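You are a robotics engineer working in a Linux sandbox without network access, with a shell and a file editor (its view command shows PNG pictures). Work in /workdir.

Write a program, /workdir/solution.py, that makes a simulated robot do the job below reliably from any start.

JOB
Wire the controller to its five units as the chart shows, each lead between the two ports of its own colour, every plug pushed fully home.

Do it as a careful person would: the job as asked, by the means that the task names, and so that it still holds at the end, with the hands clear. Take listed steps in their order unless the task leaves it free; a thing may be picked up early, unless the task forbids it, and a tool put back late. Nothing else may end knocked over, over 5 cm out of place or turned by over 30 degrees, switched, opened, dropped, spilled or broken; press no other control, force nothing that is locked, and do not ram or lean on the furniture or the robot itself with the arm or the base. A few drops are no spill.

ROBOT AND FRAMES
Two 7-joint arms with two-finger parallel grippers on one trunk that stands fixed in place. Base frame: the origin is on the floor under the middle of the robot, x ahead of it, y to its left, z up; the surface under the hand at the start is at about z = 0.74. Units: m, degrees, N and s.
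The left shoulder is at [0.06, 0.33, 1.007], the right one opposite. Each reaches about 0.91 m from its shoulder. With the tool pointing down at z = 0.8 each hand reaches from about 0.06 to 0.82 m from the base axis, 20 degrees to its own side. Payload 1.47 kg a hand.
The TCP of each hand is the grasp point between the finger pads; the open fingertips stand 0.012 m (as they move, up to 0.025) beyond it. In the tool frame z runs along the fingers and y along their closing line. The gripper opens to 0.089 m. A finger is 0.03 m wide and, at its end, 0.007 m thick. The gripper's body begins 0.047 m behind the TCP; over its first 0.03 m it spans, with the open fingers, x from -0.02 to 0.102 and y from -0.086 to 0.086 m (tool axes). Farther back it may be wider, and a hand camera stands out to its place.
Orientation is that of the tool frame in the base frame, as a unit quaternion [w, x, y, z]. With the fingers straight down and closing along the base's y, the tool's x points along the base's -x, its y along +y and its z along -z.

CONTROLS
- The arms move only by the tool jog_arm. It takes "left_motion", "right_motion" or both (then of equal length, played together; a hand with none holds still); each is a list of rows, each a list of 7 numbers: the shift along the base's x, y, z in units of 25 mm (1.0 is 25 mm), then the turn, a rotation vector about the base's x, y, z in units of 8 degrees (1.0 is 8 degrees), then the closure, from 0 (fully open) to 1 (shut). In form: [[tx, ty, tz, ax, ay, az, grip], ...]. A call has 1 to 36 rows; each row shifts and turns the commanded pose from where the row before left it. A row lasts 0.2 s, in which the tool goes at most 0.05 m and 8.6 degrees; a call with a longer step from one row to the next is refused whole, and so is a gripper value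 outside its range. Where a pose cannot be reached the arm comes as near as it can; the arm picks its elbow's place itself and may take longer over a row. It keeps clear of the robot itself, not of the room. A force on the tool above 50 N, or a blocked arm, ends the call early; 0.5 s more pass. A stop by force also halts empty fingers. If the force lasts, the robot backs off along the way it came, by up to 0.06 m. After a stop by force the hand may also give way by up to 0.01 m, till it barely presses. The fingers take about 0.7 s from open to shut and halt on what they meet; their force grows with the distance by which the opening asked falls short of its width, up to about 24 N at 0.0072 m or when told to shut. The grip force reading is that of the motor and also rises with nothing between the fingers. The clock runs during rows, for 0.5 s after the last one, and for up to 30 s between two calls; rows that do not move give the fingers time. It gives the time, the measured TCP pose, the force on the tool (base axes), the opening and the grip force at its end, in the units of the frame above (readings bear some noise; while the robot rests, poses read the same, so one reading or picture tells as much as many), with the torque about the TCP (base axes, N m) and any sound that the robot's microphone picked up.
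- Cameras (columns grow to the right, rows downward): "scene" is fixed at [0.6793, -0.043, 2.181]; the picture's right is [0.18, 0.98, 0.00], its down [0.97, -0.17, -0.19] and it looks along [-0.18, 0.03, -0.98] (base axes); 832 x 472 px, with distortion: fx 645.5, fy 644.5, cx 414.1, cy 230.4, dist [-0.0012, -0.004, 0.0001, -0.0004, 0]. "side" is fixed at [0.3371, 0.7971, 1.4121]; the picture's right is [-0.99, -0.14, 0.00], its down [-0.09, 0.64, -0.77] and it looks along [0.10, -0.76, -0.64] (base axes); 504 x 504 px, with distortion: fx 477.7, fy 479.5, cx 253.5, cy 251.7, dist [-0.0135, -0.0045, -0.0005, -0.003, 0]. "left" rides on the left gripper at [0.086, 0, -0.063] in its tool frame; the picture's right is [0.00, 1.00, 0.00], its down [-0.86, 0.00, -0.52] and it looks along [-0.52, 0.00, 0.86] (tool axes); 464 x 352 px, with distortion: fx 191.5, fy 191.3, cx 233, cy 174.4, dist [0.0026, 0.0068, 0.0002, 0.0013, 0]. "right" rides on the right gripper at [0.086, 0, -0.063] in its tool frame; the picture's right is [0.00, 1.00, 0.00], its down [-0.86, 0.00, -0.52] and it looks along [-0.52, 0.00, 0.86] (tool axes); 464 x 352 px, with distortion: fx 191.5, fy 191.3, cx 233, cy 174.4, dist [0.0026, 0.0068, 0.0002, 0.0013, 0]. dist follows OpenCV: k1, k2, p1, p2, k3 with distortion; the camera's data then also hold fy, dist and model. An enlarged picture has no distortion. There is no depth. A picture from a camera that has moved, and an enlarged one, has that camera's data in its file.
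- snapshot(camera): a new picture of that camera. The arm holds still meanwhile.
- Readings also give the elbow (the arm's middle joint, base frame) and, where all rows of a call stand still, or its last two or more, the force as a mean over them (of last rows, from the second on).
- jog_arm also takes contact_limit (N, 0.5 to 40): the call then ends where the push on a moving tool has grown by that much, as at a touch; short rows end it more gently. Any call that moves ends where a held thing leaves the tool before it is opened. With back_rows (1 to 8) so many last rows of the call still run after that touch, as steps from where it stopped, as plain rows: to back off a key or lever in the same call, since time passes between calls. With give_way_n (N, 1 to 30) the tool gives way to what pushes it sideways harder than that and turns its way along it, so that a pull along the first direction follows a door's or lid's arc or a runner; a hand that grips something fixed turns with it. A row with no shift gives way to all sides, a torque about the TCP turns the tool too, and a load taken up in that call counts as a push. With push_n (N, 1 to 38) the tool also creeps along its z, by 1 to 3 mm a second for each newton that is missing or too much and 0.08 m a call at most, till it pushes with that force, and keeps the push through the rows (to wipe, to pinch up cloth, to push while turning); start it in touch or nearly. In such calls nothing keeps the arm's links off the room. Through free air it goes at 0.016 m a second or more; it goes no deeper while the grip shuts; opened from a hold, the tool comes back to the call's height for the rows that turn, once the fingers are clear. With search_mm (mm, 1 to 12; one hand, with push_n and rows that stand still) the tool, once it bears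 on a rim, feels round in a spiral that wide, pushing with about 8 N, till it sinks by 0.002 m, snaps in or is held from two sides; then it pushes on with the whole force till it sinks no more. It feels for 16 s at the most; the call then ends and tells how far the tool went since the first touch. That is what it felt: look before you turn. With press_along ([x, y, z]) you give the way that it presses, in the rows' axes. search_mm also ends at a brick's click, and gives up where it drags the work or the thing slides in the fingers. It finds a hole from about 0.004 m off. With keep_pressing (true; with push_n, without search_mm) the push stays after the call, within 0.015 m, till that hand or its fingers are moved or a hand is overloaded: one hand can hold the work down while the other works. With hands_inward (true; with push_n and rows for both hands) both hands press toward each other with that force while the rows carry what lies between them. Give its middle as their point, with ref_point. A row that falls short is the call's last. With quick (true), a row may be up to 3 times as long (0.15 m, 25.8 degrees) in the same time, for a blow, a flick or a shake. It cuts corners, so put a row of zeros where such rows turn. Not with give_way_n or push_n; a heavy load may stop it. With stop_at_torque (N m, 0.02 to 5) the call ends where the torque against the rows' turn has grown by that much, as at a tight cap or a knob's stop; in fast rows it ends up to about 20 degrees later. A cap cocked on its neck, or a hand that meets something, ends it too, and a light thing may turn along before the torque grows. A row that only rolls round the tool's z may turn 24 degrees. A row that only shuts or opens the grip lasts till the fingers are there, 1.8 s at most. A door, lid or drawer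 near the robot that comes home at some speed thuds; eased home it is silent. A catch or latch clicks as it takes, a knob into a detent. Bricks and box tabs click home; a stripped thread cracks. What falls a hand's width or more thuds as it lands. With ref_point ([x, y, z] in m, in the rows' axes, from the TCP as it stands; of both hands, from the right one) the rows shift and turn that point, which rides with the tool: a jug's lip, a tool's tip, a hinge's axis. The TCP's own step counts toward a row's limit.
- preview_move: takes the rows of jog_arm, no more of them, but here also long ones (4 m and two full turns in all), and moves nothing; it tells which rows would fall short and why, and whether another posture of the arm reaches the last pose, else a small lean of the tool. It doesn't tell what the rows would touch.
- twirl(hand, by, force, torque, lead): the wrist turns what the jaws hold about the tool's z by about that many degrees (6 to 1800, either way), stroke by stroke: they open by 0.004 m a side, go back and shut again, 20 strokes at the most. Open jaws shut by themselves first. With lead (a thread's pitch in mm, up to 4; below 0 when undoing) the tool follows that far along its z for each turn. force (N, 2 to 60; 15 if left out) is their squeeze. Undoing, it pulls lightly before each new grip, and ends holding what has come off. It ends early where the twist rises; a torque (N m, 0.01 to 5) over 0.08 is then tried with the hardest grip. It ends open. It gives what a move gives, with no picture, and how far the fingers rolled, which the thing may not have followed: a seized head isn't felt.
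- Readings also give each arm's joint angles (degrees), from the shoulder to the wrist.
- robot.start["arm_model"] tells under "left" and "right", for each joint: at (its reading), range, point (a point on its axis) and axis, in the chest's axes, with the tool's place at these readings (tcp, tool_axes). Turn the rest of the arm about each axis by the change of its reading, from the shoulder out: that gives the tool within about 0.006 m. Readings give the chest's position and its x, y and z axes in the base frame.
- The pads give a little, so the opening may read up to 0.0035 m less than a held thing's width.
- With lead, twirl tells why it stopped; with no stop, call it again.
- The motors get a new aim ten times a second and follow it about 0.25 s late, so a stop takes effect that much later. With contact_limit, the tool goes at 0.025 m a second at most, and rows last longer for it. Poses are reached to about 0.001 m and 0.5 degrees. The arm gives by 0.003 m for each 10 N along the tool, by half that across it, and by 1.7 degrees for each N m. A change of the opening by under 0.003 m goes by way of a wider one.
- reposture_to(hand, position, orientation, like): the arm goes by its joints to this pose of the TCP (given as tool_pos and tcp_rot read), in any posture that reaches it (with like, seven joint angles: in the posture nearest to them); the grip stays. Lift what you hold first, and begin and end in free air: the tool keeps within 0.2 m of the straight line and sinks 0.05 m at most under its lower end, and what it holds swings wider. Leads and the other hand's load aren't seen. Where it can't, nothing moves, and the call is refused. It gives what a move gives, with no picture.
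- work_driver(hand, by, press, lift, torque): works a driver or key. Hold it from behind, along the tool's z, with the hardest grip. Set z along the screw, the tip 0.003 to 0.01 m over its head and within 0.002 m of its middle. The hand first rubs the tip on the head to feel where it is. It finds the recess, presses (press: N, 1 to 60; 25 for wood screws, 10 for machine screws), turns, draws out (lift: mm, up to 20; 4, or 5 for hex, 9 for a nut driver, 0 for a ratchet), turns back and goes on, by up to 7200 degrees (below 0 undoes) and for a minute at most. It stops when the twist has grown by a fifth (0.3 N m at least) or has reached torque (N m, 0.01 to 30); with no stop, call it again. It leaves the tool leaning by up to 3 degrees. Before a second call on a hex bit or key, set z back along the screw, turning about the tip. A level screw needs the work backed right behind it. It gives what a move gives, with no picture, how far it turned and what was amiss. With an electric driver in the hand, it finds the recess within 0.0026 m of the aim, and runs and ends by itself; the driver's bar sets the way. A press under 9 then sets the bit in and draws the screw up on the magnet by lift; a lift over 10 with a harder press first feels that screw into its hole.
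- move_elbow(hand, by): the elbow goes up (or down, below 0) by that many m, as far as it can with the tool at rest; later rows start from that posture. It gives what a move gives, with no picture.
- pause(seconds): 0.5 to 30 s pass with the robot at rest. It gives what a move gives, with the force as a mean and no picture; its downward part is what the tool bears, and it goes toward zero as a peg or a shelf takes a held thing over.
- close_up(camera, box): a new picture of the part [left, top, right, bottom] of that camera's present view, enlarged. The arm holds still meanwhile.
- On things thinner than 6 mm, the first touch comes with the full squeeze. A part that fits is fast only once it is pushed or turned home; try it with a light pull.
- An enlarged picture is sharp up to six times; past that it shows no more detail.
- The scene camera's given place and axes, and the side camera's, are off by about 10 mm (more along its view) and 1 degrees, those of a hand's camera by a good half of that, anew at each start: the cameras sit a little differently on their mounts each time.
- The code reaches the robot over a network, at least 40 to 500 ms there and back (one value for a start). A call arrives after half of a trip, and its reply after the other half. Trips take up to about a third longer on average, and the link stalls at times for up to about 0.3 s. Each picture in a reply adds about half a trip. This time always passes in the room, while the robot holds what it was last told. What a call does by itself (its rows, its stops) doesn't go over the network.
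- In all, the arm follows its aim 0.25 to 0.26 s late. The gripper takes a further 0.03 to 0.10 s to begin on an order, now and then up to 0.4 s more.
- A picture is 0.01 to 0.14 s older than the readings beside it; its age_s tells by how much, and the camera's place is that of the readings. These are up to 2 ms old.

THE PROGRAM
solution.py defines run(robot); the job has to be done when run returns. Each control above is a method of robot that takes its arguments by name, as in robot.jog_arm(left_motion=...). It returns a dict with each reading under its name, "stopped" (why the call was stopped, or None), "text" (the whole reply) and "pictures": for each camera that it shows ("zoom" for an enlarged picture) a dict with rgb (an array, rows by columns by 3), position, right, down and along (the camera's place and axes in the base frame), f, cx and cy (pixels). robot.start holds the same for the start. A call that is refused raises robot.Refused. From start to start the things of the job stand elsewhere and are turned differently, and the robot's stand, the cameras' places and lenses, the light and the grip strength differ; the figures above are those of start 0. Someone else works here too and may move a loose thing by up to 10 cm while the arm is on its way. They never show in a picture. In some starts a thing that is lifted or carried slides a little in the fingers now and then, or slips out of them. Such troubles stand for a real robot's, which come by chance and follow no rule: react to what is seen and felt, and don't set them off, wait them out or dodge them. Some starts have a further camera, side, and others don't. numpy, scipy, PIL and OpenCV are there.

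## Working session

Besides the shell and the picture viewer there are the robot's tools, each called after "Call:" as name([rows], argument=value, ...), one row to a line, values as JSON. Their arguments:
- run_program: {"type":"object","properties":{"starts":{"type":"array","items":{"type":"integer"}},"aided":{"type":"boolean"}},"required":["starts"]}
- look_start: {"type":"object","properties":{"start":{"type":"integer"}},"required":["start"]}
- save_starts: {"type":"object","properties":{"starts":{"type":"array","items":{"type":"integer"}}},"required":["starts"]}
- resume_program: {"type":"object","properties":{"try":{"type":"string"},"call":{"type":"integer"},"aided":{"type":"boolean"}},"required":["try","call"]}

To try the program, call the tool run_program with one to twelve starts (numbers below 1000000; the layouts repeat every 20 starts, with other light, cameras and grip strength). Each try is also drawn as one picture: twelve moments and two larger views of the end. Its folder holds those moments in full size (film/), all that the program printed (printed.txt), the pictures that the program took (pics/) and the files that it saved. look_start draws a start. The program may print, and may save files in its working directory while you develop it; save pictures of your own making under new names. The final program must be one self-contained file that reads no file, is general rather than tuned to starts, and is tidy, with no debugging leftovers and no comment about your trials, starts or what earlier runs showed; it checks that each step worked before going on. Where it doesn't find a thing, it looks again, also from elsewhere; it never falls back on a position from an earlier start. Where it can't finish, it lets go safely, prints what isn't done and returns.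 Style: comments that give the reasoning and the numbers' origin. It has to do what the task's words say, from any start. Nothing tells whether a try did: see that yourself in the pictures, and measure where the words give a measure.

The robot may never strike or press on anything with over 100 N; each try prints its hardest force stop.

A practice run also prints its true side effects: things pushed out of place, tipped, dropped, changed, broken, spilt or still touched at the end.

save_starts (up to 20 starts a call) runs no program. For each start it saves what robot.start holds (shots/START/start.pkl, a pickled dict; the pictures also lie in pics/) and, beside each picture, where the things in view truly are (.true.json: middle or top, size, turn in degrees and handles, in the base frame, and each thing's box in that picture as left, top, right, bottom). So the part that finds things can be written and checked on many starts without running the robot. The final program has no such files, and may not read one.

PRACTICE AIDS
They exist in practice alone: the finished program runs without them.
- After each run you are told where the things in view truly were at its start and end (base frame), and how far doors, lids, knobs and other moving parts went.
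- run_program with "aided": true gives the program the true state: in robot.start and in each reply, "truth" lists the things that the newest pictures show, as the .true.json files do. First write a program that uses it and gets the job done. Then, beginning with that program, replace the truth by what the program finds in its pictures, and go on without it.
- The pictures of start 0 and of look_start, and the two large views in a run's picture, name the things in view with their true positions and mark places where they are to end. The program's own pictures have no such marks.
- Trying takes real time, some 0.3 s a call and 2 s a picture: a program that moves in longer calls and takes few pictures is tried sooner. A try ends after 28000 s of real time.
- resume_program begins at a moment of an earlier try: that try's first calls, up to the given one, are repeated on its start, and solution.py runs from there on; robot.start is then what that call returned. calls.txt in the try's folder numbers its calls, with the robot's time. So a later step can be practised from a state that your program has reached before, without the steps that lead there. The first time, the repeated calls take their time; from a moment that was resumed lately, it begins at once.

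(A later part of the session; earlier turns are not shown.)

View /workdir/work/scenes0.png

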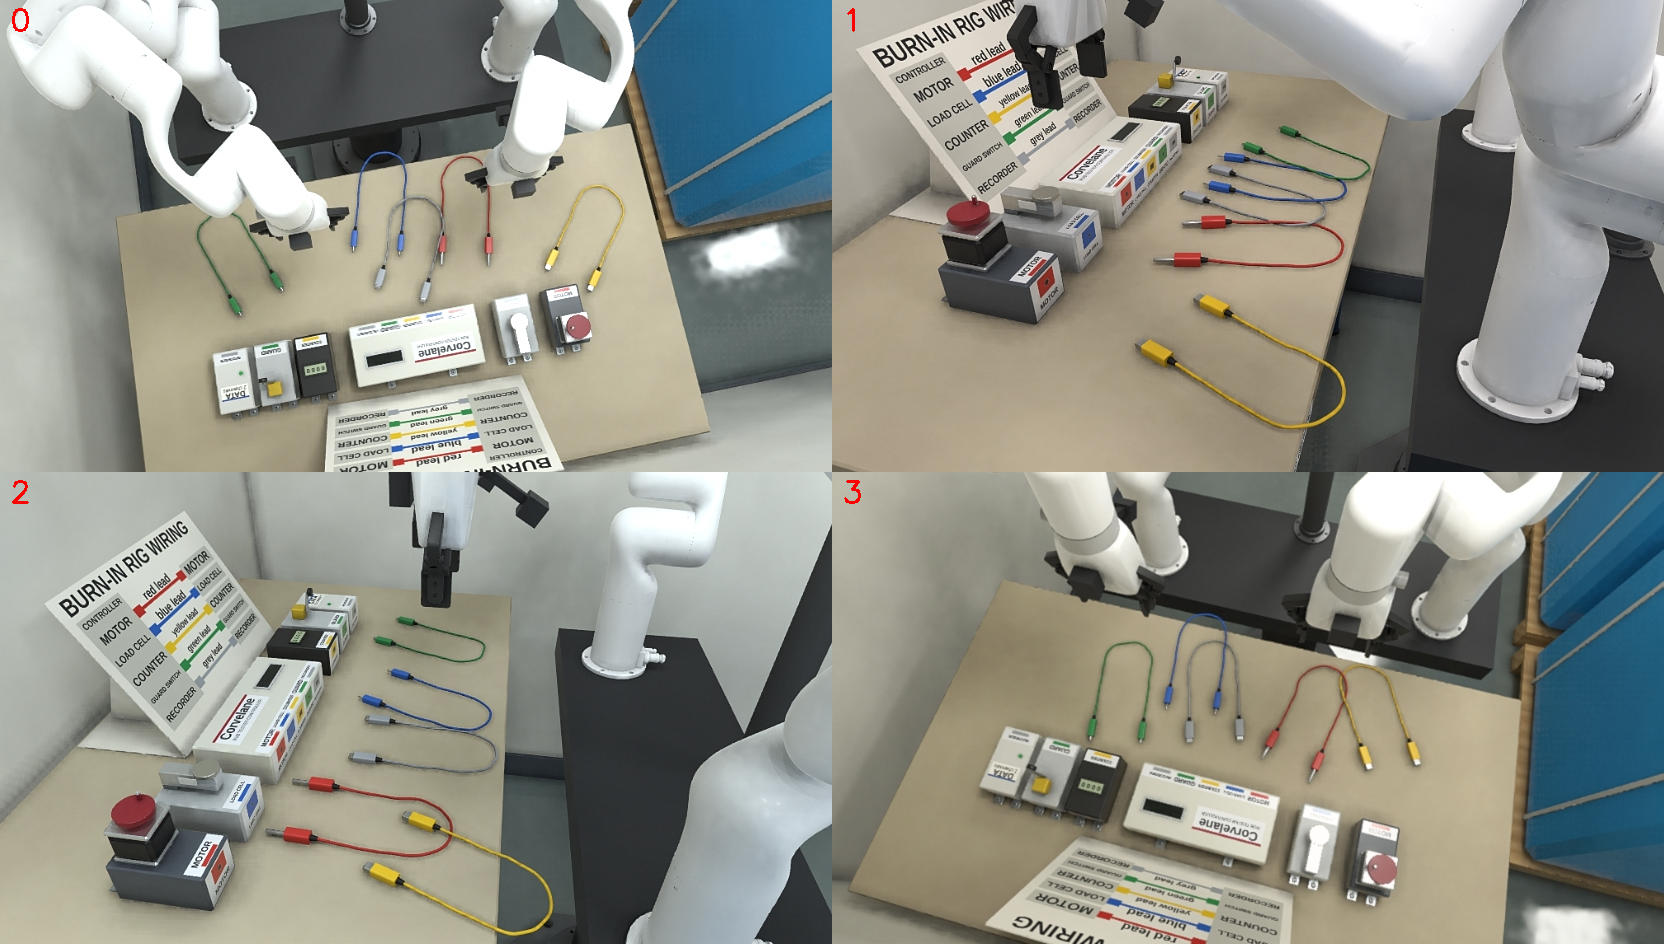

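View /workdir/work/scenes1.png

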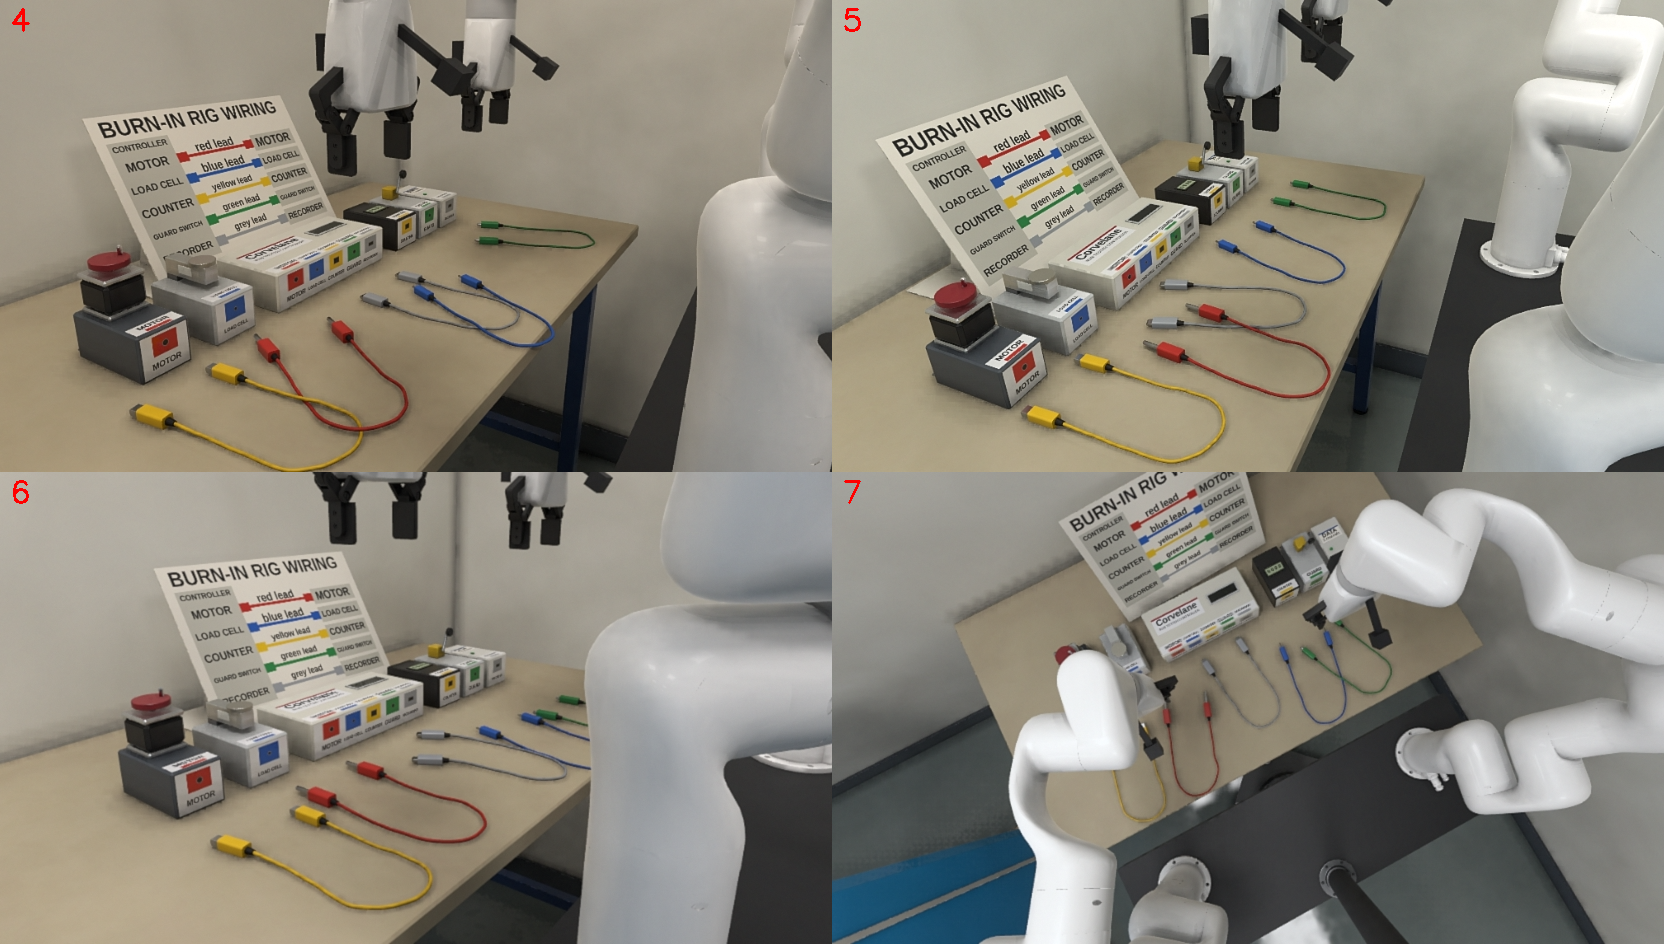

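View /workdir/work/scenes2.png

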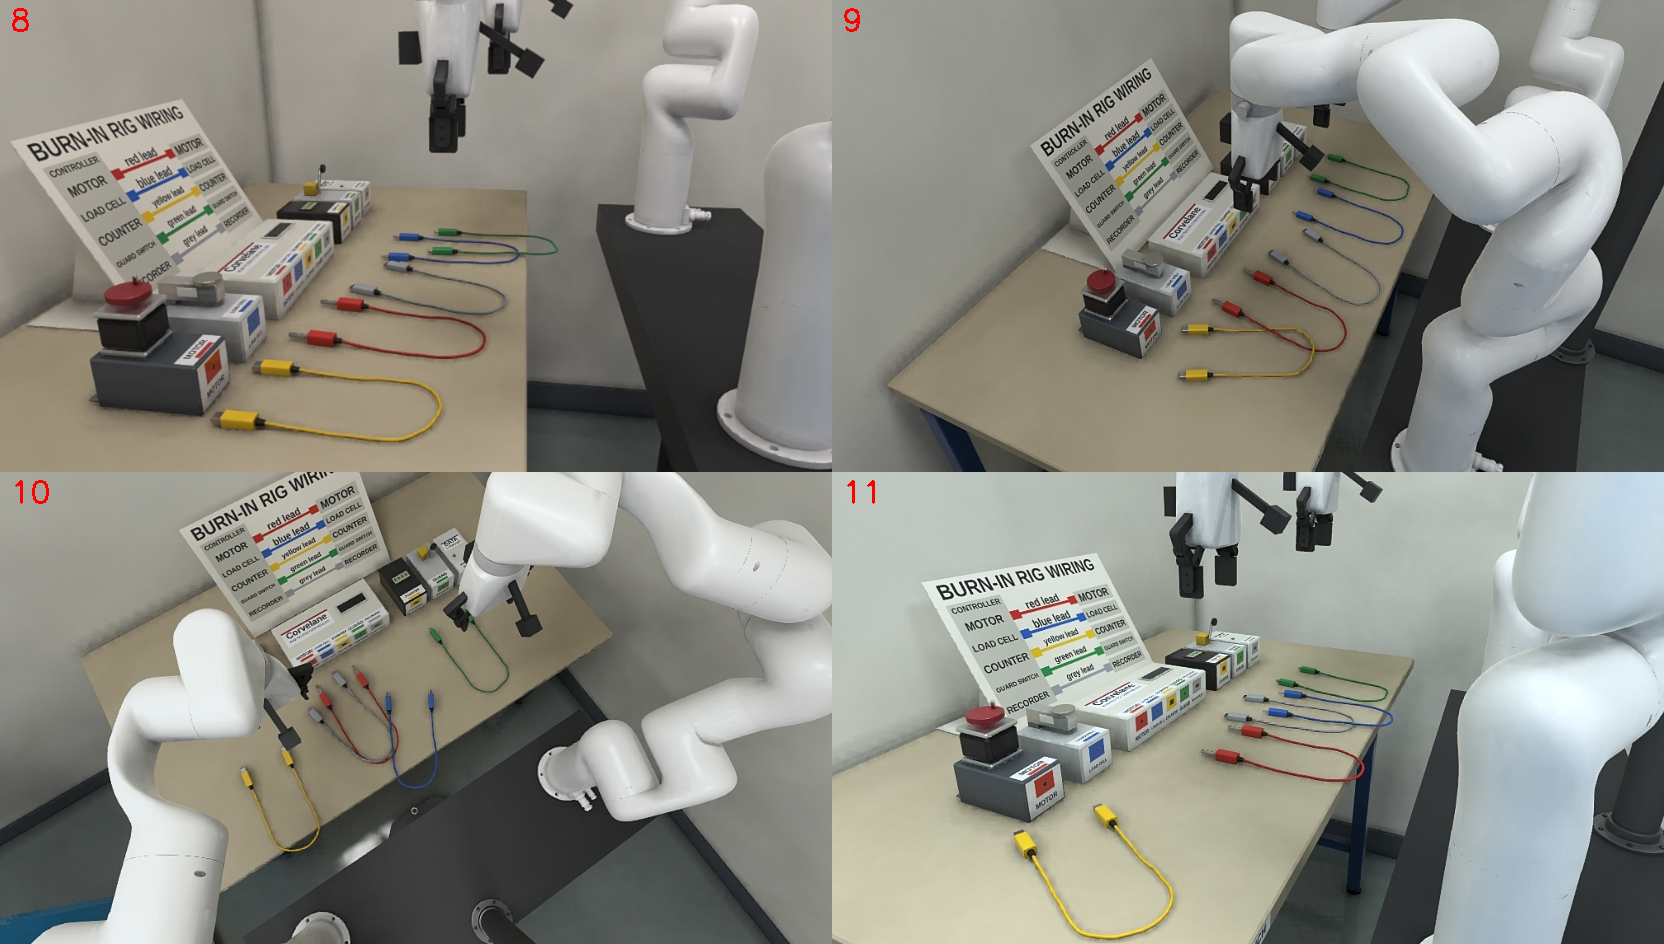

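View /workdir/work/scenes3.png

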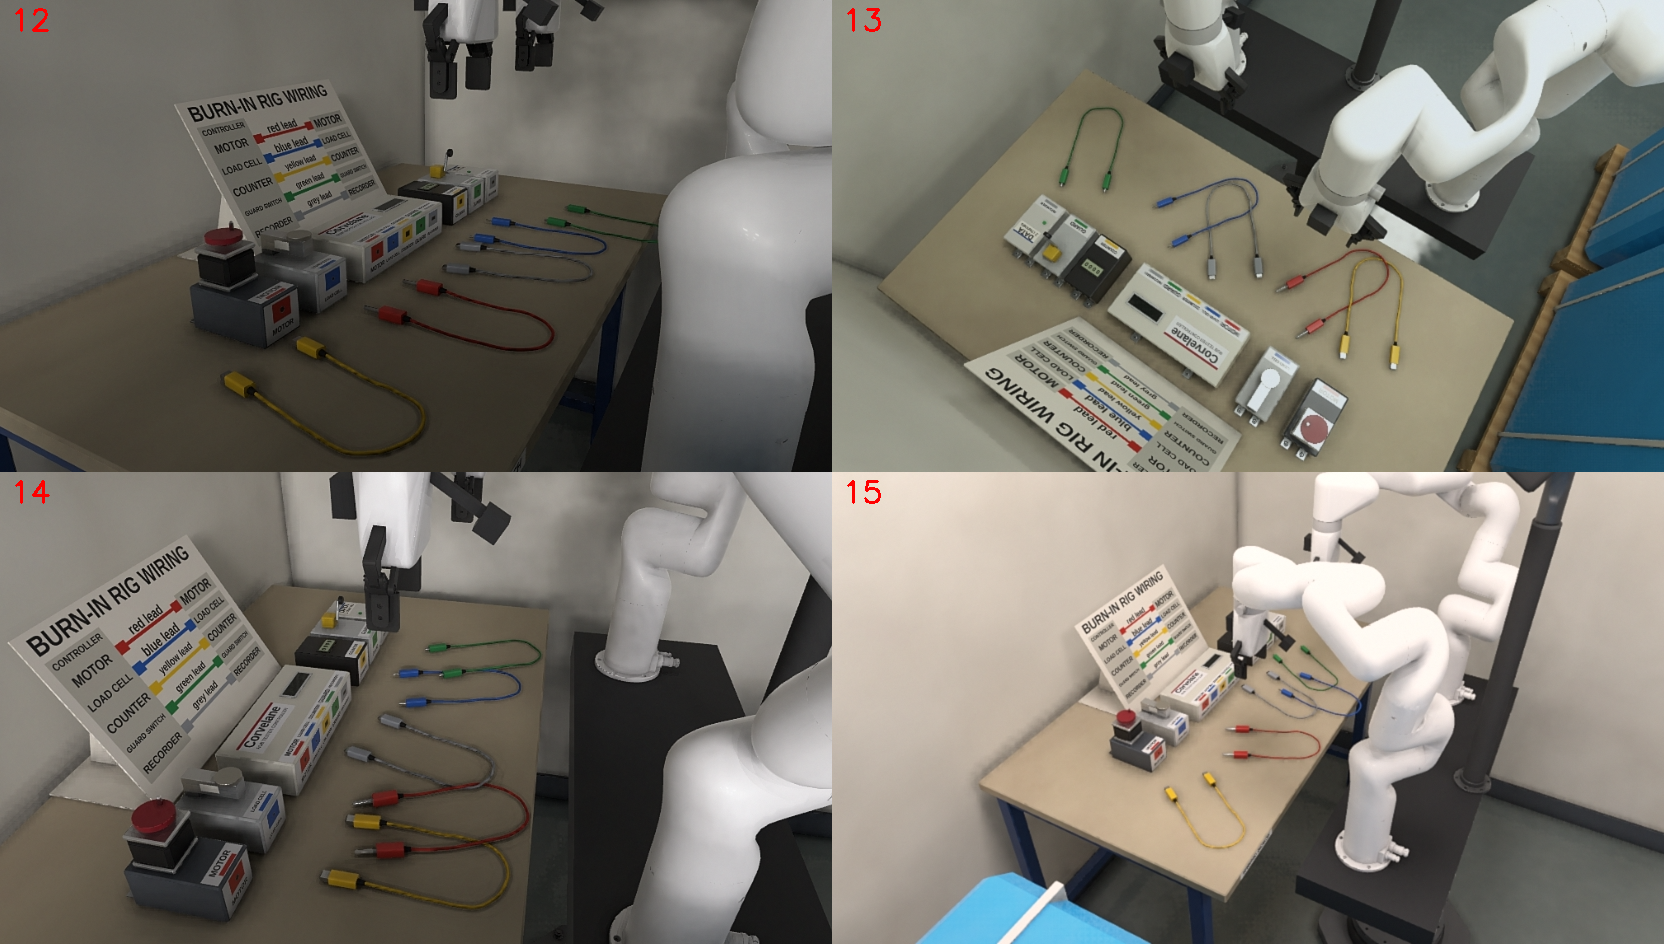

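View /workdir/work/scenes4.png

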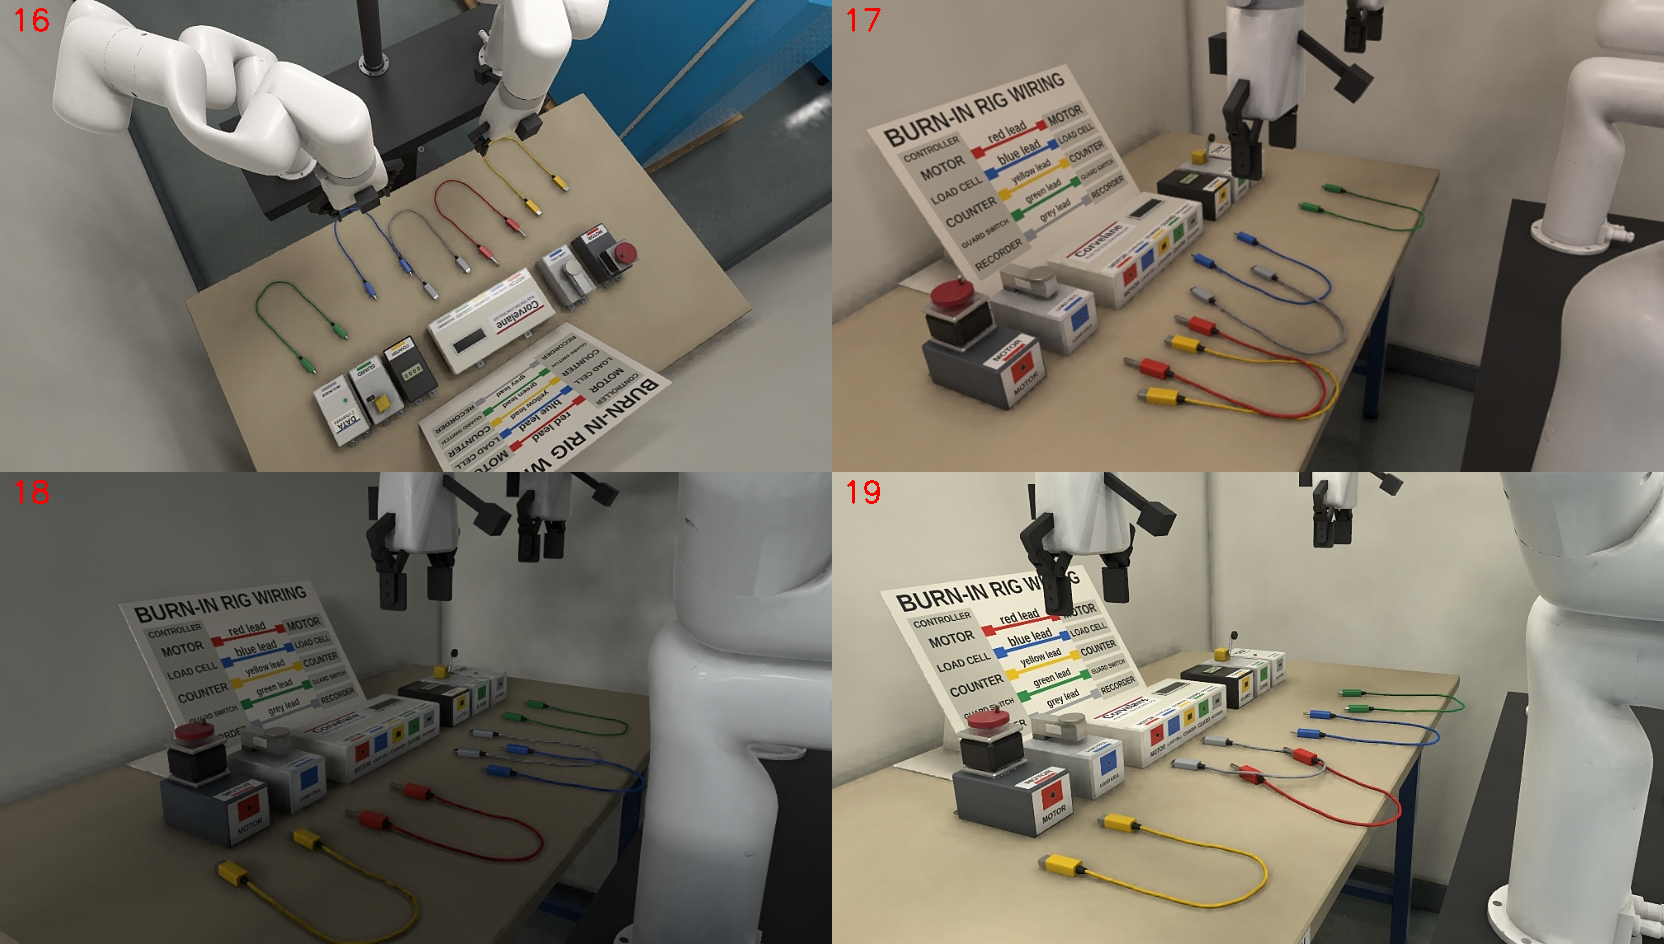

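```bash
cd /workdir; python3 -c "
import json,pickle,glob
for i in range(20):
    things={}
    for f in glob.glob(f'shots/{i}/pics/*.true.json'):
        for t in json.load(open(f))['things']:
            things[(t['name'],tuple(t['centre']))]=t
    d=pickle.load(open(f'shots/{i}/start.pkl','rb'))
    print(i, d['left_tool_pos'],d['right_tool_pos'],d['left_tcp_rot'],d['chest position'],list(d['pictures']), d['pictures']['left']['f'],d['pictures']['right']['f'])
    s=''
    for k,t in sorted(things.items()):
        if 'plug' in k[0]: s+=f\"{k[0][:3]}({t['centre'][0]:.3f},{t['centre'][1]:.3f},{t['centre'][2]:.3f},{t['yaw']+90:.0f},{t['tilt']}) \"
        elif 'lead' not in k[0]: print(t)
    print('   ',s)
"
```

```text
0 [0.4147, 0.2051, 1.036] [0.4292, -0.1729, 1.0109] [0.0, 0.0, 1.0, 0.0] [0.0001, -0.0001, 1.0069] ['scene', 'right', 'left', 'side'] 191.5 191.5
    blu(0.423,-0.102,0.746,-16,90) blu(0.451,-0.002,0.746,-16,90) gre(0.482,-0.286,0.746,21,90) gre(0.519,-0.383,0.746,21,90) gre(0.517,-0.059,0.746,-27,90) gre(0.564,0.033,0.746,-27,90) red(0.480,0.087,0.748,-12,90) red(0.502,0.189,0.748,-12,90) yel(0.548,0.324,0.747,-37,90) yel(0.611,0.407,0.747,-37,90) 
1 [0.5681, 0.3168, 1.0266] [0.442, -0.1368, 1.0287] [0.001, -0.001, 1.0, 0.0] [0.0001, 0.0, 1.007] ['scene', 'right', 'left', 'side'] 191.5 191.5
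    blu(0.508,0.014,0.746,-7,90) blu(0.517,-0.096,0.746,2,90) gre(0.446,-0.236,0.746,-28,90) gre(0.494,-0.143,0.746,-25,90) gre(0.521,-0.043,0.746,-13,90) gre(0.534,0.058,0.746,-13,90) red(0.490,0.127,0.748,20,90) red(0.493,0.230,0.748,16,90) yel(0.417,0.311,0.747,-20,90) yel(0.453,0.409,0.747,-20,90) 
2 [0.3707, 0.1263, 1.0993] [0.4279, -0.1769, 1.049] [0.0, 0.0, 1.0, 0.0] [0.0, -0.0001, 1.007] ['scene', 'right', 'left', 'side'] 191.5 191.5
    blu(0.481,-0.210,0.746,-20,90) blu(0.517,-0.113,0.746,-20,90) gre(0.504,-0.433,0.746,-18,90) gre(0.536,-0.334,0.746,-18,90) gre(0.489,-0.059,0.746,-2,90) gre(0.492,0.045,0.746,-2,90) red(0.554,0.118,0.748,-2,90) red(0.558,0.222,0.748,-2,90) yel(0.383,0.169,0.747,-19,89) yel(0.418,0.268,0.747,-19,90) 
3 [0.3803, 0.0941, 1.1067] [0.3993, -0.2344, 1.1114] [0.0, 0.0, 1.0, 0.0] [0.0001, -0.0001, 1.0068] ['scene', 'right', 'left', 'side'] 191.5 191.5
    blu(0.391,-0.100,0.746,7,90) blu(0.406,-0.204,0.746,8,90) gre(0.493,-0.233,0.746,11,90) gre(0.514,-0.335,0.746,11,90) gre(0.436,-0.039,0.746,17,90) gre(0.467,-0.139,0.746,17,90) red(0.453,0.030,0.748,-13,90) red(0.476,0.131,0.748,-10,90) yel(0.397,0.318,0.747,27,90) yel(0.431,0.224,0.747,29,90) 
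4 [0.439, 0.2589, 1.0157] [0.487, -0.1204, 1.0037] [0.0, 0.0, 1.0, 0.0] [-0.0001, 0.0002, 1.0069] ['scene', 'right', 'left', 'side'] 191.5 191.5
    blu(0.480,-0.075,0.746,-21,90) blu(0.521,0.006,0.746,-24,90) gre(0.540,-0.276,0.746,24,90) gre(0.582,-0.371,0.746,24,90) gre(0.568,0.068,0.746,-5,90) gre(0.571,-0.037,0.746,0,90) red(0.554,0.175,0.748,-27,90) red(0.602,0.266,0.748,-25,90) yel(0.596,0.336,0.747,4,90) yel(0.596,0.437,0.747,7,90) 
5 [0.3761, 0.109, 1.0662] [0.4018, -0.2296, 1.0957] [0.0, 0.0, 1.0, 0.0] [0.0001, -0.0, 1.0069] ['scene', 'right', 'left', 'side'] 191.5 191.5
    blu(0.514,-0.268,0.746,-18,90) blu(0.546,-0.169,0.746,-18,90) gre(0.516,-0.492,0.746,-3,90) gre(0.522,-0.388,0.746,-3,90) gre(0.528,0.076,0.746,21,90) gre(0.565,-0.021,0.746,21,90) red(0.485,0.030,0.748,-6,89) red(0.494,0.133,0.748,-5,90) yel(0.564,0.297,0.747,2,90) yel(0.568,0.193,0.747,2,90) 
6 [0.4154, 0.2041, 1.0824] [0.4287, -0.175, 1.0532] [0.0, 0.0, 1.0, 0.0] [-0.0002, -0.0001, 1.007] ['scene', 'right', 'left', 'side'] 191.5 191.5
    blu(0.448,-0.230,0.746,-12,90) blu(0.469,-0.128,0.746,-12,90) gre(0.434,-0.266,0.746,3,90) gre(0.440,-0.369,0.746,3,90) gre(0.477,0.022,0.746,34,90) gre(0.536,-0.065,0.746,34,90) red(0.521,0.209,0.748,0,90) red(0.528,0.108,0.748,0,90) yel(0.488,0.252,0.747,2,90) yel(0.503,0.353,0.747,10,90) 
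7 [0.4245, 0.1847, 1.0365] [0.406, -0.2217, 1.0751] [0.0, -0.001, 1.0, 0.0] [-0.0, -0.0001, 1.007] ['scene', 'right', 'left', 'side'] 191.5 191.5
    blu(0.427,-0.272,0.746,-10,90) blu(0.445,-0.152,0.746,-7,90) gre(0.414,-0.208,0.746,22,90) gre(0.459,-0.313,0.746,20,90) gre(0.502,0.036,0.746,6,90) gre(0.513,-0.068,0.746,6,90) red(0.416,0.086,0.748,-19,90) red(0.450,0.184,0.748,-19,90) yel(0.426,0.255,0.747,-10,90) yel(0.444,0.358,0.747,-10,90) 
8 [0.4235, 0.1866, 1.0128] [0.3764, -0.1079, 1.073] [0.0, 0.0, 1.0, 0.0] [0.0001, 0.0002, 1.0071] ['scene', 'right', 'left', 'side'] 191.5 191.5
    blu(0.544,-0.179,0.746,0,90) blu(0.544,-0.075,0.746,0,90) gre(0.469,-0.114,0.746,5,90) gre(0.472,-0.217,0.746,2,90) gre(0.534,-0.032,0.746,-18,90) gre(0.567,0.067,0.746,-18,90) red(0.585,0.124,0.748,-6,90) red(0.595,0.228,0.748,-6,90) yel(0.618,0.304,0.747,0,90) yel(0.619,0.408,0.747,0,90) 
9 [0.438, 0.1497, 1.0188] [0.4279, -0.1759, 1.0041] [0.0, 0.0, 1.0, 0.0] [0.0001, -0.0, 1.0069] ['scene', 'right', 'left', 'side'] 191.5 191.5
    blu(0.448,-0.250,0.746,-6,90) blu(0.459,-0.146,0.746,-6,90) gre(0.475,-0.402,0.746,-4,90) gre(0.482,-0.298,0.746,-4,90) gre(0.415,-0.092,0.746,-21,90) gre(0.452,0.005,0.746,-21,90) red(0.466,0.075,0.748,-9,90) red(0.483,0.178,0.748,-10,88) yel(0.460,0.343,0.747,28,90) yel(0.508,0.251,0.747,27,90) 
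10 [0.4458, 0.1234, 1.0514] [0.3821, -0.2613, 1.111] [0.0, 0.0, 1.0, 0.0] [0.0, 0.0001, 1.0071] ['scene', 'right', 'left', 'side'] 191.5 191.5
    blu(0.381,-0.166,0.746,-31,90) blu(0.435,-0.075,0.747,-27,89) gre(0.522,-0.379,0.746,0,90) gre(0.522,-0.275,0.746,0,90) gre(0.503,0.091,0.746,11,90) gre(0.553,-0.005,0.746,8,90) red(0.530,-0.052,0.748,0,90) red(0.534,0.052,0.748,-1,90) yel(0.450,0.198,0.747,-4,90) yel(0.458,0.302,0.747,-4,90) 
11 [0.454, 0.0896, 1.0346] [0.4087, -0.2172, 1.0613] [0.0, 0.0, 1.0, 0.0] [-0.0, -0.0001, 1.007] ['scene', 'right', 'left', 'side'] 191.5 191.5
    blu(0.452,-0.173,0.746,5,90) blu(0.459,-0.277,0.746,5,90) gre(0.477,-0.440,0.746,-9,90) gre(0.492,-0.337,0.746,-9,90) gre(0.510,-0.122,0.746,5,90) gre(0.518,-0.226,0.746,5,90) red(0.467,0.033,0.748,1,90) red(0.468,-0.071,0.748,1,90) yel(0.529,0.252,0.747,-29,90) yel(0.579,0.343,0.747,-29,90) 
12 [0.3849, 0.072, 1.0586] [0.4226, -0.3069, 1.0577] [0.0, 0.0, 1.0, 0.0] [-0.0, 0.0001, 1.0071] ['scene', 'right', 'left', 'side'] 191.5 191.5
    blu(0.477,-0.238,0.746,5,90) blu(0.485,-0.341,0.746,5,90) gre(0.374,-0.495,0.746,-6,90) gre(0.386,-0.392,0.746,-6,90) gre(0.457,-0.089,0.746,13,90) gre(0.481,-0.190,0.746,13,90) red(0.473,0.001,0.748,-1,90) red(0.476,0.105,0.748,-1,90) yel(0.513,0.227,0.747,-11,90) yel(0.533,0.329,0.747,-11,90) 
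13 [0.438, 0.1498, 1.0643] [0.3669, -0.1377, 1.1103] [0.0, 0.0, 1.0, 0.0] [0.0001, -0.0001, 1.007] ['scene', 'right', 'left', 'side'] 191.5 191.5
    blu(0.468,-0.212,0.746,-33,90) blu(0.526,-0.126,0.747,-28,89) gre(0.500,-0.357,0.746,26,90) gre(0.545,-0.451,0.746,26,90) gre(0.476,0.053,0.746,39,90) gre(0.536,-0.030,0.746,37,90) red(0.471,0.136,0.748,-29,90) red(0.531,0.222,0.748,-25,90) yel(0.482,0.396,0.747,22,90) yel(0.521,0.298,0.747,21,89) 
14 [0.3913, 0.2471, 1.1107] [0.3716, -0.1235, 1.1033] [0.0, 0.0, 1.0, 0.0] [0.0, 0.0001, 1.0069] ['scene', 'right', 'left', 'side'] 191.5 191.5
    blu(0.447,-0.102,0.746,20,90) blu(0.483,-0.199,0.746,21,90) gre(0.398,-0.218,0.747,27,89) gre(0.445,-0.314,0.746,27,90) gre(0.473,-0.036,0.746,-17,90) gre(0.502,0.063,0.746,-14,90) red(0.413,0.257,0.748,17,90) red(0.445,0.162,0.748,26,90) yel(0.450,0.208,0.747,5,90) yel(0.451,0.313,0.747,0,90) 
15 [0.4328, 0.164, 1.022] [0.4119, -0.2113, 1.0745] [0.0, 0.0, 1.0, 0.0] [-0.0, -0.0, 1.007] ['scene', 'right', 'left', 'side'] 191.5 191.5
    blu(0.447,-0.214,0.747,-5,89) blu(0.458,-0.109,0.746,-13,90) gre(0.506,-0.348,0.746,-32,90) gre(0.561,-0.260,0.746,-32,90) gre(0.531,-0.172,0.746,-18,90) gre(0.565,-0.074,0.746,-18,90) red(0.456,0.195,0.748,26,90) red(0.501,0.102,0.748,26,90) yel(0.471,0.306,0.747,-32,90) yel(0.526,0.395,0.747,-32,90) 
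16 [0.3894, 0.0407, 1.0501] [0.3815, -0.2616, 1.074] [0.0, 0.0, 1.0, 0.0] [-0.0001, 0.0001, 1.0069] ['scene', 'right', 'left', 'side'] 191.5 191.5
    blu(0.465,-0.215,0.746,4,90) blu(0.472,-0.319,0.746,4,90) gre(0.522,-0.427,0.746,18,90) gre(0.555,-0.526,0.746,18,90) gre(0.528,-0.089,0.746,10,90) gre(0.546,-0.192,0.746,10,90) red(0.514,0.079,0.748,15,90) red(0.541,-0.021,0.748,15,90) yel(0.470,0.251,0.747,11,90) yel(0.489,0.149,0.747,11,90) 
17 [0.4155, 0.2037, 1.038] [0.4196, -0.1949, 1.0849] [0.0, 0.0, 1.0, 0.0] [0.0, -0.0, 1.0072] ['scene', 'right', 'left', 'side'] 191.5 191.5
    blu(0.580,-0.094,0.746,-18,90) blu(0.612,0.005,0.746,-18,90) gre(0.503,-0.360,0.746,-7,90) gre(0.516,-0.257,0.746,-7,90) gre(0.503,0.000,0.746,-19,90) gre(0.564,0.095,0.746,-22,90) red(0.538,0.166,0.748,-6,90) red(0.550,0.271,0.748,0,90) yel(0.507,0.309,0.747,14,90) yel(0.531,0.210,0.747,2,90) 
18 [0.3969, 0.238, 1.04] [0.3814, -0.0884, 1.0721] [0.001, 0.0, 1.0, 0.0] [0.0, -0.0001, 1.007] ['scene', 'right', 'left', 'side'] 191.5 191.5
    blu(0.393,0.017,0.746,8,90) blu(0.408,-0.086,0.746,8,90) gre(0.484,-0.352,0.746,-2,90) gre(0.488,-0.248,0.746,-2,90) gre(0.468,-0.031,0.746,14,90) gre(0.493,-0.132,0.746,14,90) red(0.465,0.152,0.748,0,90) red(0.465,0.256,0.748,0,90) yel(0.496,0.338,0.747,-9,90) yel(0.512,0.441,0.747,-9,90) 
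19 [0.5562, 0.3391, 1.0171] [0.4391, -0.147, 1.0568] [0.001, -0.001, 1.0, 0.0] [-0.0, -0.0002, 1.007] ['scene', 'right', 'left', 'side'] 191.5 191.5
{'name': 'wiring chart', 'centre': [0.872, 0.11, 0.873], 'size': [0.42, 0.193, 0.265], 'yaw': -91.0, 'tilt': 0, 'foot_top_z': [0.74, 1.005], 'box': [-8, 210, 227, 359]}
    blu(0.444,-0.052,0.746,9,90) blu(0.459,-0.155,0.746,9,90) gre(0.404,-0.217,0.746,24,90) gre(0.446,-0.313,0.746,24,90) gre(0.559,0.142,0.746,4,90) gre(0.566,0.039,0.746,4,90) red(0.419,0.047,0.748,-26,90) red(0.464,0.140,0.748,-26,90) yel(0.538,0.441,0.747,1,90) yel(0.541,0.337,0.747,1,90) 
```

Call:
look_start(start=1)

```text
t: 0.0
left_tool_pos: [0.5681, 0.3168, 1.0266]
left_tcp_rot: [0.001, -0.001, 1.0, 0.0]
left_ft_force: [-0.1, -0.3, -0.1]
left_moment: [0.0, -0.01, 0.02]
left_width: 0.0888
left_gripper_force: 0.0
left_joint angles: [113.1, -47.1, -81.7, 96.9, -46.5, 91.3, -146.1]
left_elbow: [0.1877, 0.5012, 1.2116]
right_tool_pos: [0.442, -0.1368, 1.0287]
right_tcp_rot: [0.0, 0.0, 1.0, 0.0]
right_ft_force: [-0.1, 0.0, 0.7]
right_moment: [-0.02, 0.01, 0.0]
right_width: 0.0884
right_gripper_force: 0.0
right_joint angles: [54.6, -10.8, -25.5, 117.2, -4.9, 72.7, -149.0]
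right_elbow: [0.0708, -0.3494, 1.3038]
chest position: [0.0001, 0.0, 1.007]
chest axes: [[1.0, 0.0, 0.0], [0.0, 1.0, 0.0], [0.0, 0.0, 1.0]]
pictures: runs/002_start1/pics/000_scene.png, runs/002_start1/pics/000_right.png, runs/002_start1/pics/000_left.png, runs/002_start1/pics/000_side.png
```

```bash
cd /workdir; cat > work/base.py <<'EOF'
import math, pickle, time
import numpy as np, cv2
from scipy.spatial.transform import Rotation as Rot

def rot_of(q):
    return Rot.from_quat([q[1], q[2], q[3], q[0]]).as_matrix()
DOWN = np.diag([-1.0, 1.0, -1.0])
def tool_rot(yaw=0.0, pitch=0.0, roll=0.0):
    # pitch>0: fingers point forward
    return Rot.from_euler('ZYX', [yaw, -pitch, roll], degrees=True).as_matrix() @ DOWN
class Bot:
    def __init__(s, robot):
        s.r = robot; s.last = robot.start; s.log=[]
        s.grip = {'left':0.0,'right':0.0}
        s.cmd = {h:s.pose(h) for h in ('left','right')}
    def pose(s,h):
        return np.array(s.last[h+'_tool_pos']), rot_of(s.last[h+'_tcp_rot'])
    def call(s,name,**kw):
        s.last = getattr(s.r,name)(**kw)
        return s.last
    def rows(s,h,p,R,grip,step=0.04,dstep=7.5,frm=None):
        p0,R0 = frm or s.cmd[h]
        d = np.array(p)-p0; w = Rot.from_matrix(R@R0.T).as_rotvec(degrees=True)
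        n = max(1,math.ceil(np.linalg.norm(d)/step),math.ceil(np.linalg.norm(w)/dstep))
        return [[*map(float,d/n/0.025),*map(float,w/n/8),float(grip)]]*n
    def move(s,h,p,R=None,grip=None,step=0.04,hold=0,**kw):
        if R is None: R=s.cmd[h][1]
        if grip is not None: s.grip[h]=grip
        rows=s.rows(h,p,R,s.grip[h],step)+[[0,0,0,0,0,0,s.grip[h]]]*hold
        for i in range(0,len(rows),36):
            r=s.call('jog_arm',**{h+'_motion':rows[i:i+36]},**kw)
        s.cmd[h]=(np.array(p,float),R)
        pm,Rm=s.pose(h)
        print('move',h,np.round(p,4),'err mm',np.round((pm-p)*1e3,1),np.round(Rot.from_matrix(Rm@R.T).as_rotvec(degrees=True),2),'F',r[h+'_ft_force'],'w',r[h+'_width'],r['stopped'],'t',r['t'])
        if r['stopped']: s.cmd[h]=(pm,Rm)
        return r
    def snap(s,cam,box=None,tag=''):
        r = s.call('snapshot',camera=cam) if box is None else s.call('close_up',camera=cam,box=[int(b) for b in box])
        s.log.append(dict(r,cam=cam,box=box,tag=tag))
        return list(r['pictures'].values())[0]
    def save(s,name='log.pkl'):
        pickle.dump(s.log,open(name,'wb'))
EOF
cat > work/e1.py <<'EOF'
def run(robot):
    b=Bot(robot)
    r=b.move('right',[0.40,-0.42,1.0],tool_rot())
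    print(r['text'], r.keys())
    b.move('left',[0.52,0.02,0.86],tool_rot(0,25))
    p=b.snap('left'); print(b.last['text'])
    p=b.snap('left',[116,88,348,264]); print(b.last['text'], {k:(v.shape if k=='rgb' else v) for k,v in p.items()})
    b.move('left',[0.60,0.02,0.82],tool_rot(0,25))
    b.snap('left')
    b.snap('left',[116,88,348,264])
    b.snap('left',[194,145,270,205])
    b.snap('side')
    b.move('left',[0.58,0.25,0.86],tool_rot(0,25))
    b.snap('left')
    b.snap('left',[116,88,348,264])
    b.move('left',[0.55,0.36,0.82],tool_rot(-37,0))
    b.snap('left')
    b.snap('left',[116,88,348,264])
    b.move('left',[0.52,0.1,0.82],tool_rot(0,0))
    b.snap('left')
    b.snap('left',[116,88,348,264])
    b.move('left',[0.52,0.1,0.82],tool_rot(0,0),grip=0.83,hold=4)
    b.snap('left')
    b.snap('side')
    b.snap('side',[150,100,350,300])
    b.move('left',[0.42,0.3,1.0],tool_rot(0,0),grip=0)
    b.move('right',[0.58,-0.27,0.84],tool_rot(0,25))
    b.snap('right')
    b.snap('right',[116,88,348,264])
    b.save()
EOF
cat work/base.py work/e1.py > solution.py
```

```text
(no output)
```

Call:
run_program(starts=[0], aided=true)

```text
start 0: the program ran to its end; ended at 32 s after 26 calls; force stops 0; side effects: none; picture: runs/003_start0/film.png
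truly, at the start (base frame, m): red lead middle [0.358, 0.167, 0.743]; red plug middle [0.502, 0.189, 0.748], turned -102.0 degrees; red plug middle [0.48, 0.087, 0.748], turned -102.0 degrees; blue lead middle [0.313, -0.017, 0.742]; blue plug middle [0.451, -0.002, 0.746], turned -106.0 degrees; blue plug middle [0.423, -0.102, 0.746], turned -106.0 degrees; yellow lead middle [0.477, 0.443, 0.743]; yellow plug middle [0.611, 0.407, 0.747], turned -127.0 degrees; yellow plug middle [0.548, 0.324, 0.747], turned -127.0 degrees; green lead middle [0.382, -0.38, 0.743]; green plug middle [0.482, -0.286, 0.746], turned -69.0 degrees; green plug middle [0.519, -0.383, 0.746], turned -69.0 degrees; grey lead middle [0.427, 0.038, 0.748]; grey plug middle [0.564, 0.033, 0.746], turned -117.0 degrees; grey plug middle [0.517, -0.059, 0.746], turned -117.0 degrees
truly, at the end (base frame, m): red lead middle [0.358, 0.167, 0.743]; red plug middle [0.502, 0.189, 0.748], turned -102.0 degrees; red plug middle [0.48, 0.087, 0.748], turned -102.0 degrees; blue lead middle [0.313, -0.017, 0.742]; blue plug middle [0.451, -0.002, 0.746], turned -106.0 degrees; blue plug middle [0.423, -0.102, 0.746], turned -106.0 degrees; yellow lead middle [0.477, 0.443, 0.743]; yellow plug middle [0.611, 0.407, 0.747], turned -127.0 degrees; yellow plug middle [0.548, 0.324, 0.747], turned -127.0 degrees; green lead middle [0.382, -0.38, 0.743]; green plug middle [0.482, -0.286, 0.746], turned -69.0 degrees; green plug middle [0.519, -0.383, 0.746], turned -69.0 degrees; grey lead middle [0.427, 0.038, 0.748]; grey plug middle [0.564, 0.033, 0.746], turned -117.0 degrees; grey plug middle [0.517, -0.059, 0.746], turned -117.0 degrees; wiring chart middle [0.871, -0.012, 0.873], turned -92.0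 degrees
move right [ 0.4  -0.42  1.  ] err mm [-2.4 -1.4 -0.1] [0.23 0.   0.11] F [0.4, 0.9, -0.4] w 0.0887 None t 2.2
t: 2.2
left_tool_pos: [0.4148, 0.205, 1.0361]
left_tcp_rot: [0.0, 0.0, 1.0, 0.0]
left_ft_force: [0.3, 0.6, 0.0]
left_moment: [0.0, -0.03, 0.02]
left_width: 0.089
left_gripper_force: 0.0
left_joint angles: [70.8, -28.3, -41.7, 124.8, -18.8, 77.8, -143.2]
left_elbow: [0.0592, 0.4397, 1.2851]
right_tool_pos: [0.3976, -0.4214, 0.9999]
right_tcp_rot: [0.0, -0.001, 1.0, 0.002]
right_ft_force: [0.4, 0.9, -0.4]
right_moment: [-0.02, 0.0, 0.0]
right_width: 0.0887
right_gripper_force: 0.1
right_joint angles: [57.7, -50.5, -53.8, 132.3, -38.6, 84.7, -159.3]
right_elbow: [-0.0128, -0.5271, 1.216]
right joints allow a turn about the tool's z of: [360.0, -50.0]
chest position: [0.0001, -0.0001, 1.0069]
chest axes: [[1.0, 0.0, 0.0], [0.0, 1.0, 0.0], [0.0, 0.0, 1.0]] dict_keys(['stopped', 'text', 't', 'left_tool_pos', 'left_tcp_rot', 'left_ft_force', 'left_moment', 'left_width', 'left_gripper_force', 'left_joint angles', 'left_elbow', 'right_tool_pos', 'right_tcp_rot', 'right_ft_force', 'right_moment', 'right_width', 'right_gripper_force', 'right_joint angles', 'right_elbow', "right joints allow a turn about the tool's z of", 'chest position', 'chest axes', 'truth', 'pictures'])
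move left [0.52 0.02 0.86] err mm [1.4 1.9 1.2] [0.22 0.04 0.05] F [-0.2, 0.8, 0.0] w 0.089 None t 4.5
taken
2.00 times; it has an f, cx and cy of its own {'position': array([0.4164, 0.0213, 0.8817]), 'right': array([8.0e-04, 1.0e+00, 2.9e-03]), 'down': array([ 0.555 , -0.0029,  0.8319]), 'along': array([ 0.8319,  0.001 , -0.555 ]), 'f': 383.8, 'cx': 234.4, 'cy': 174.0, 'age_s': 0.046, 'rgb': (354, 464, 3)}
move left [0.6  0.02 0.82] err mm [0.  0.5 1.1] [ 0.02 -0.07 -0.11] F [-0.2, -0.9, 0.6] w 0.089 None t 7.4
move left [0.58 0.25 0.86] err mm [-1.  -0.6  1. ] [ 0.02 -0.07 -0.11] F [-0.5, 0.7, 0.3] w 0.089 None t 12.4
move left [0.55 0.36 0.82] err mm [ 0.3 -1.3  1.6] [-0.54 -0.54  0.02] F [-0.4, -0.3, 1.1] w 0.089 None t 16.0
move left [0.52 0.1  0.82] err mm [-1.7 -2.9  2.2] [0.23 0.   0.11] F [0.0, -0.1, 0.5] w 0.089 None t 19.7
move left [0.52 0.1  0.82] err mm [-1.7 -2.7  2.2] [ 0.11  0.   -0.11] F [0.1, 0.6, -0.4] w 0.0147 None t 23.5
move left [0.42 0.3  1.  ] err mm [ 2.   0.8 -0.4] [-0.11 -0.23  0.  ] F [0.5, -0.1, 0.0] w 0.0887 None t 28.1
move right [ 0.58 -0.27  0.84] err mm [-1.2 -3.  -0.1] [-0.17  0.04 -0.27] F [0.0, -0.3, -1.1] w 0.0887 None t 30.7
```

```bash
cd /workdir; ls -R runs/003_start0 | head -80; cat runs/003_start0/calls.txt | cut -c1-200 | head; cat > work/mont.py <<'EOF'
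import sys, cv2, numpy as np, glob, os
def mont(files,out,cols=3,w=464,h=354,labels=None):
    ims=[]
    for i,f in enumerate(files):
        im=cv2.imread(f) if isinstance(f,str) else f
        s=min(w/im.shape[1],h/im.shape[0])
        im=cv2.resize(im,None,fx=s,fy=s,interpolation=cv2.INTER_AREA if s<1 else cv2.INTER_CUBIC)
        c=np.zeros((h,w,3),np.uint8); c[:im.shape[0],:im.shape[1]]=im[:h,:w]
        lab=labels[i] if labels else (os.path.basename(f)[:-4] if isinstance(f,str) else str(i))
        cv2.putText(c,lab,(3,14),0,0.5,(255,0,255),1,cv2.LINE_AA)
        ims.append(c)
    while len(ims)%cols: ims.append(np.zeros((h,w,3),np.uint8))
    cv2.imwrite(out,np.vstack([np.hstack(ims[i:i+cols]) for i in range(0,len(ims),cols)]))
if __name__=='__main__':
    mont(sys.argv[3:],sys.argv[1],int(sys.argv[2]))
EOF
python3 work/mont.py work/m.png 4 $(ls runs/003_start0/pics/*.png | grep -v 000_)
```

```text
runs/003_start0:
calls.txt
film
film.png
log.pkl
pics
printed.txt
solution.py

runs/003_start0/film:
00_0s.png
01_6s.png
02_6s.png
03_13s.png
04_13s.png
05_20s.png
06_20s.png
07_26s.png
08_26s.png
09_32s.png
10_32s.png
11_32s.png

runs/003_start0/pics:
000_left.json
000_left.png
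000_right.json
000_right.png
000_scene.json
000_scene.png
000_side.json
000_side.png
003_left.json
003_left.png
004_zoom.json
004_zoom.png
007_left.json
007_left.png
008_zoom.json
008_zoom.png
009_zoom.json
009_zoom.png
010_side.json
010_side.png
013_left.json
013_left.png
014_zoom.json
014_zoom.png
016_left.json
016_left.png
017_zoom.json
017_zoom.png
020_left.json
020_left.png
021_zoom.json
021_zoom.png
023_left.json
023_left.png
024_side.json
024_side.png
025_zoom.json
025_zoom.png
029_right.json
029_right.png
031_zoom.json
031_zoom.png
1 2.2 s jog_arm
2 4.5 s jog_arm
3 4.9 s snapshot
4 5.6 s close_up
5 7.4 s jog_arm
6 7.8 s snapshot
7 8.5 s close_up
8 9.1 s close_up
9 9.9 s snapshot
10 12.4 s jog_arm
```

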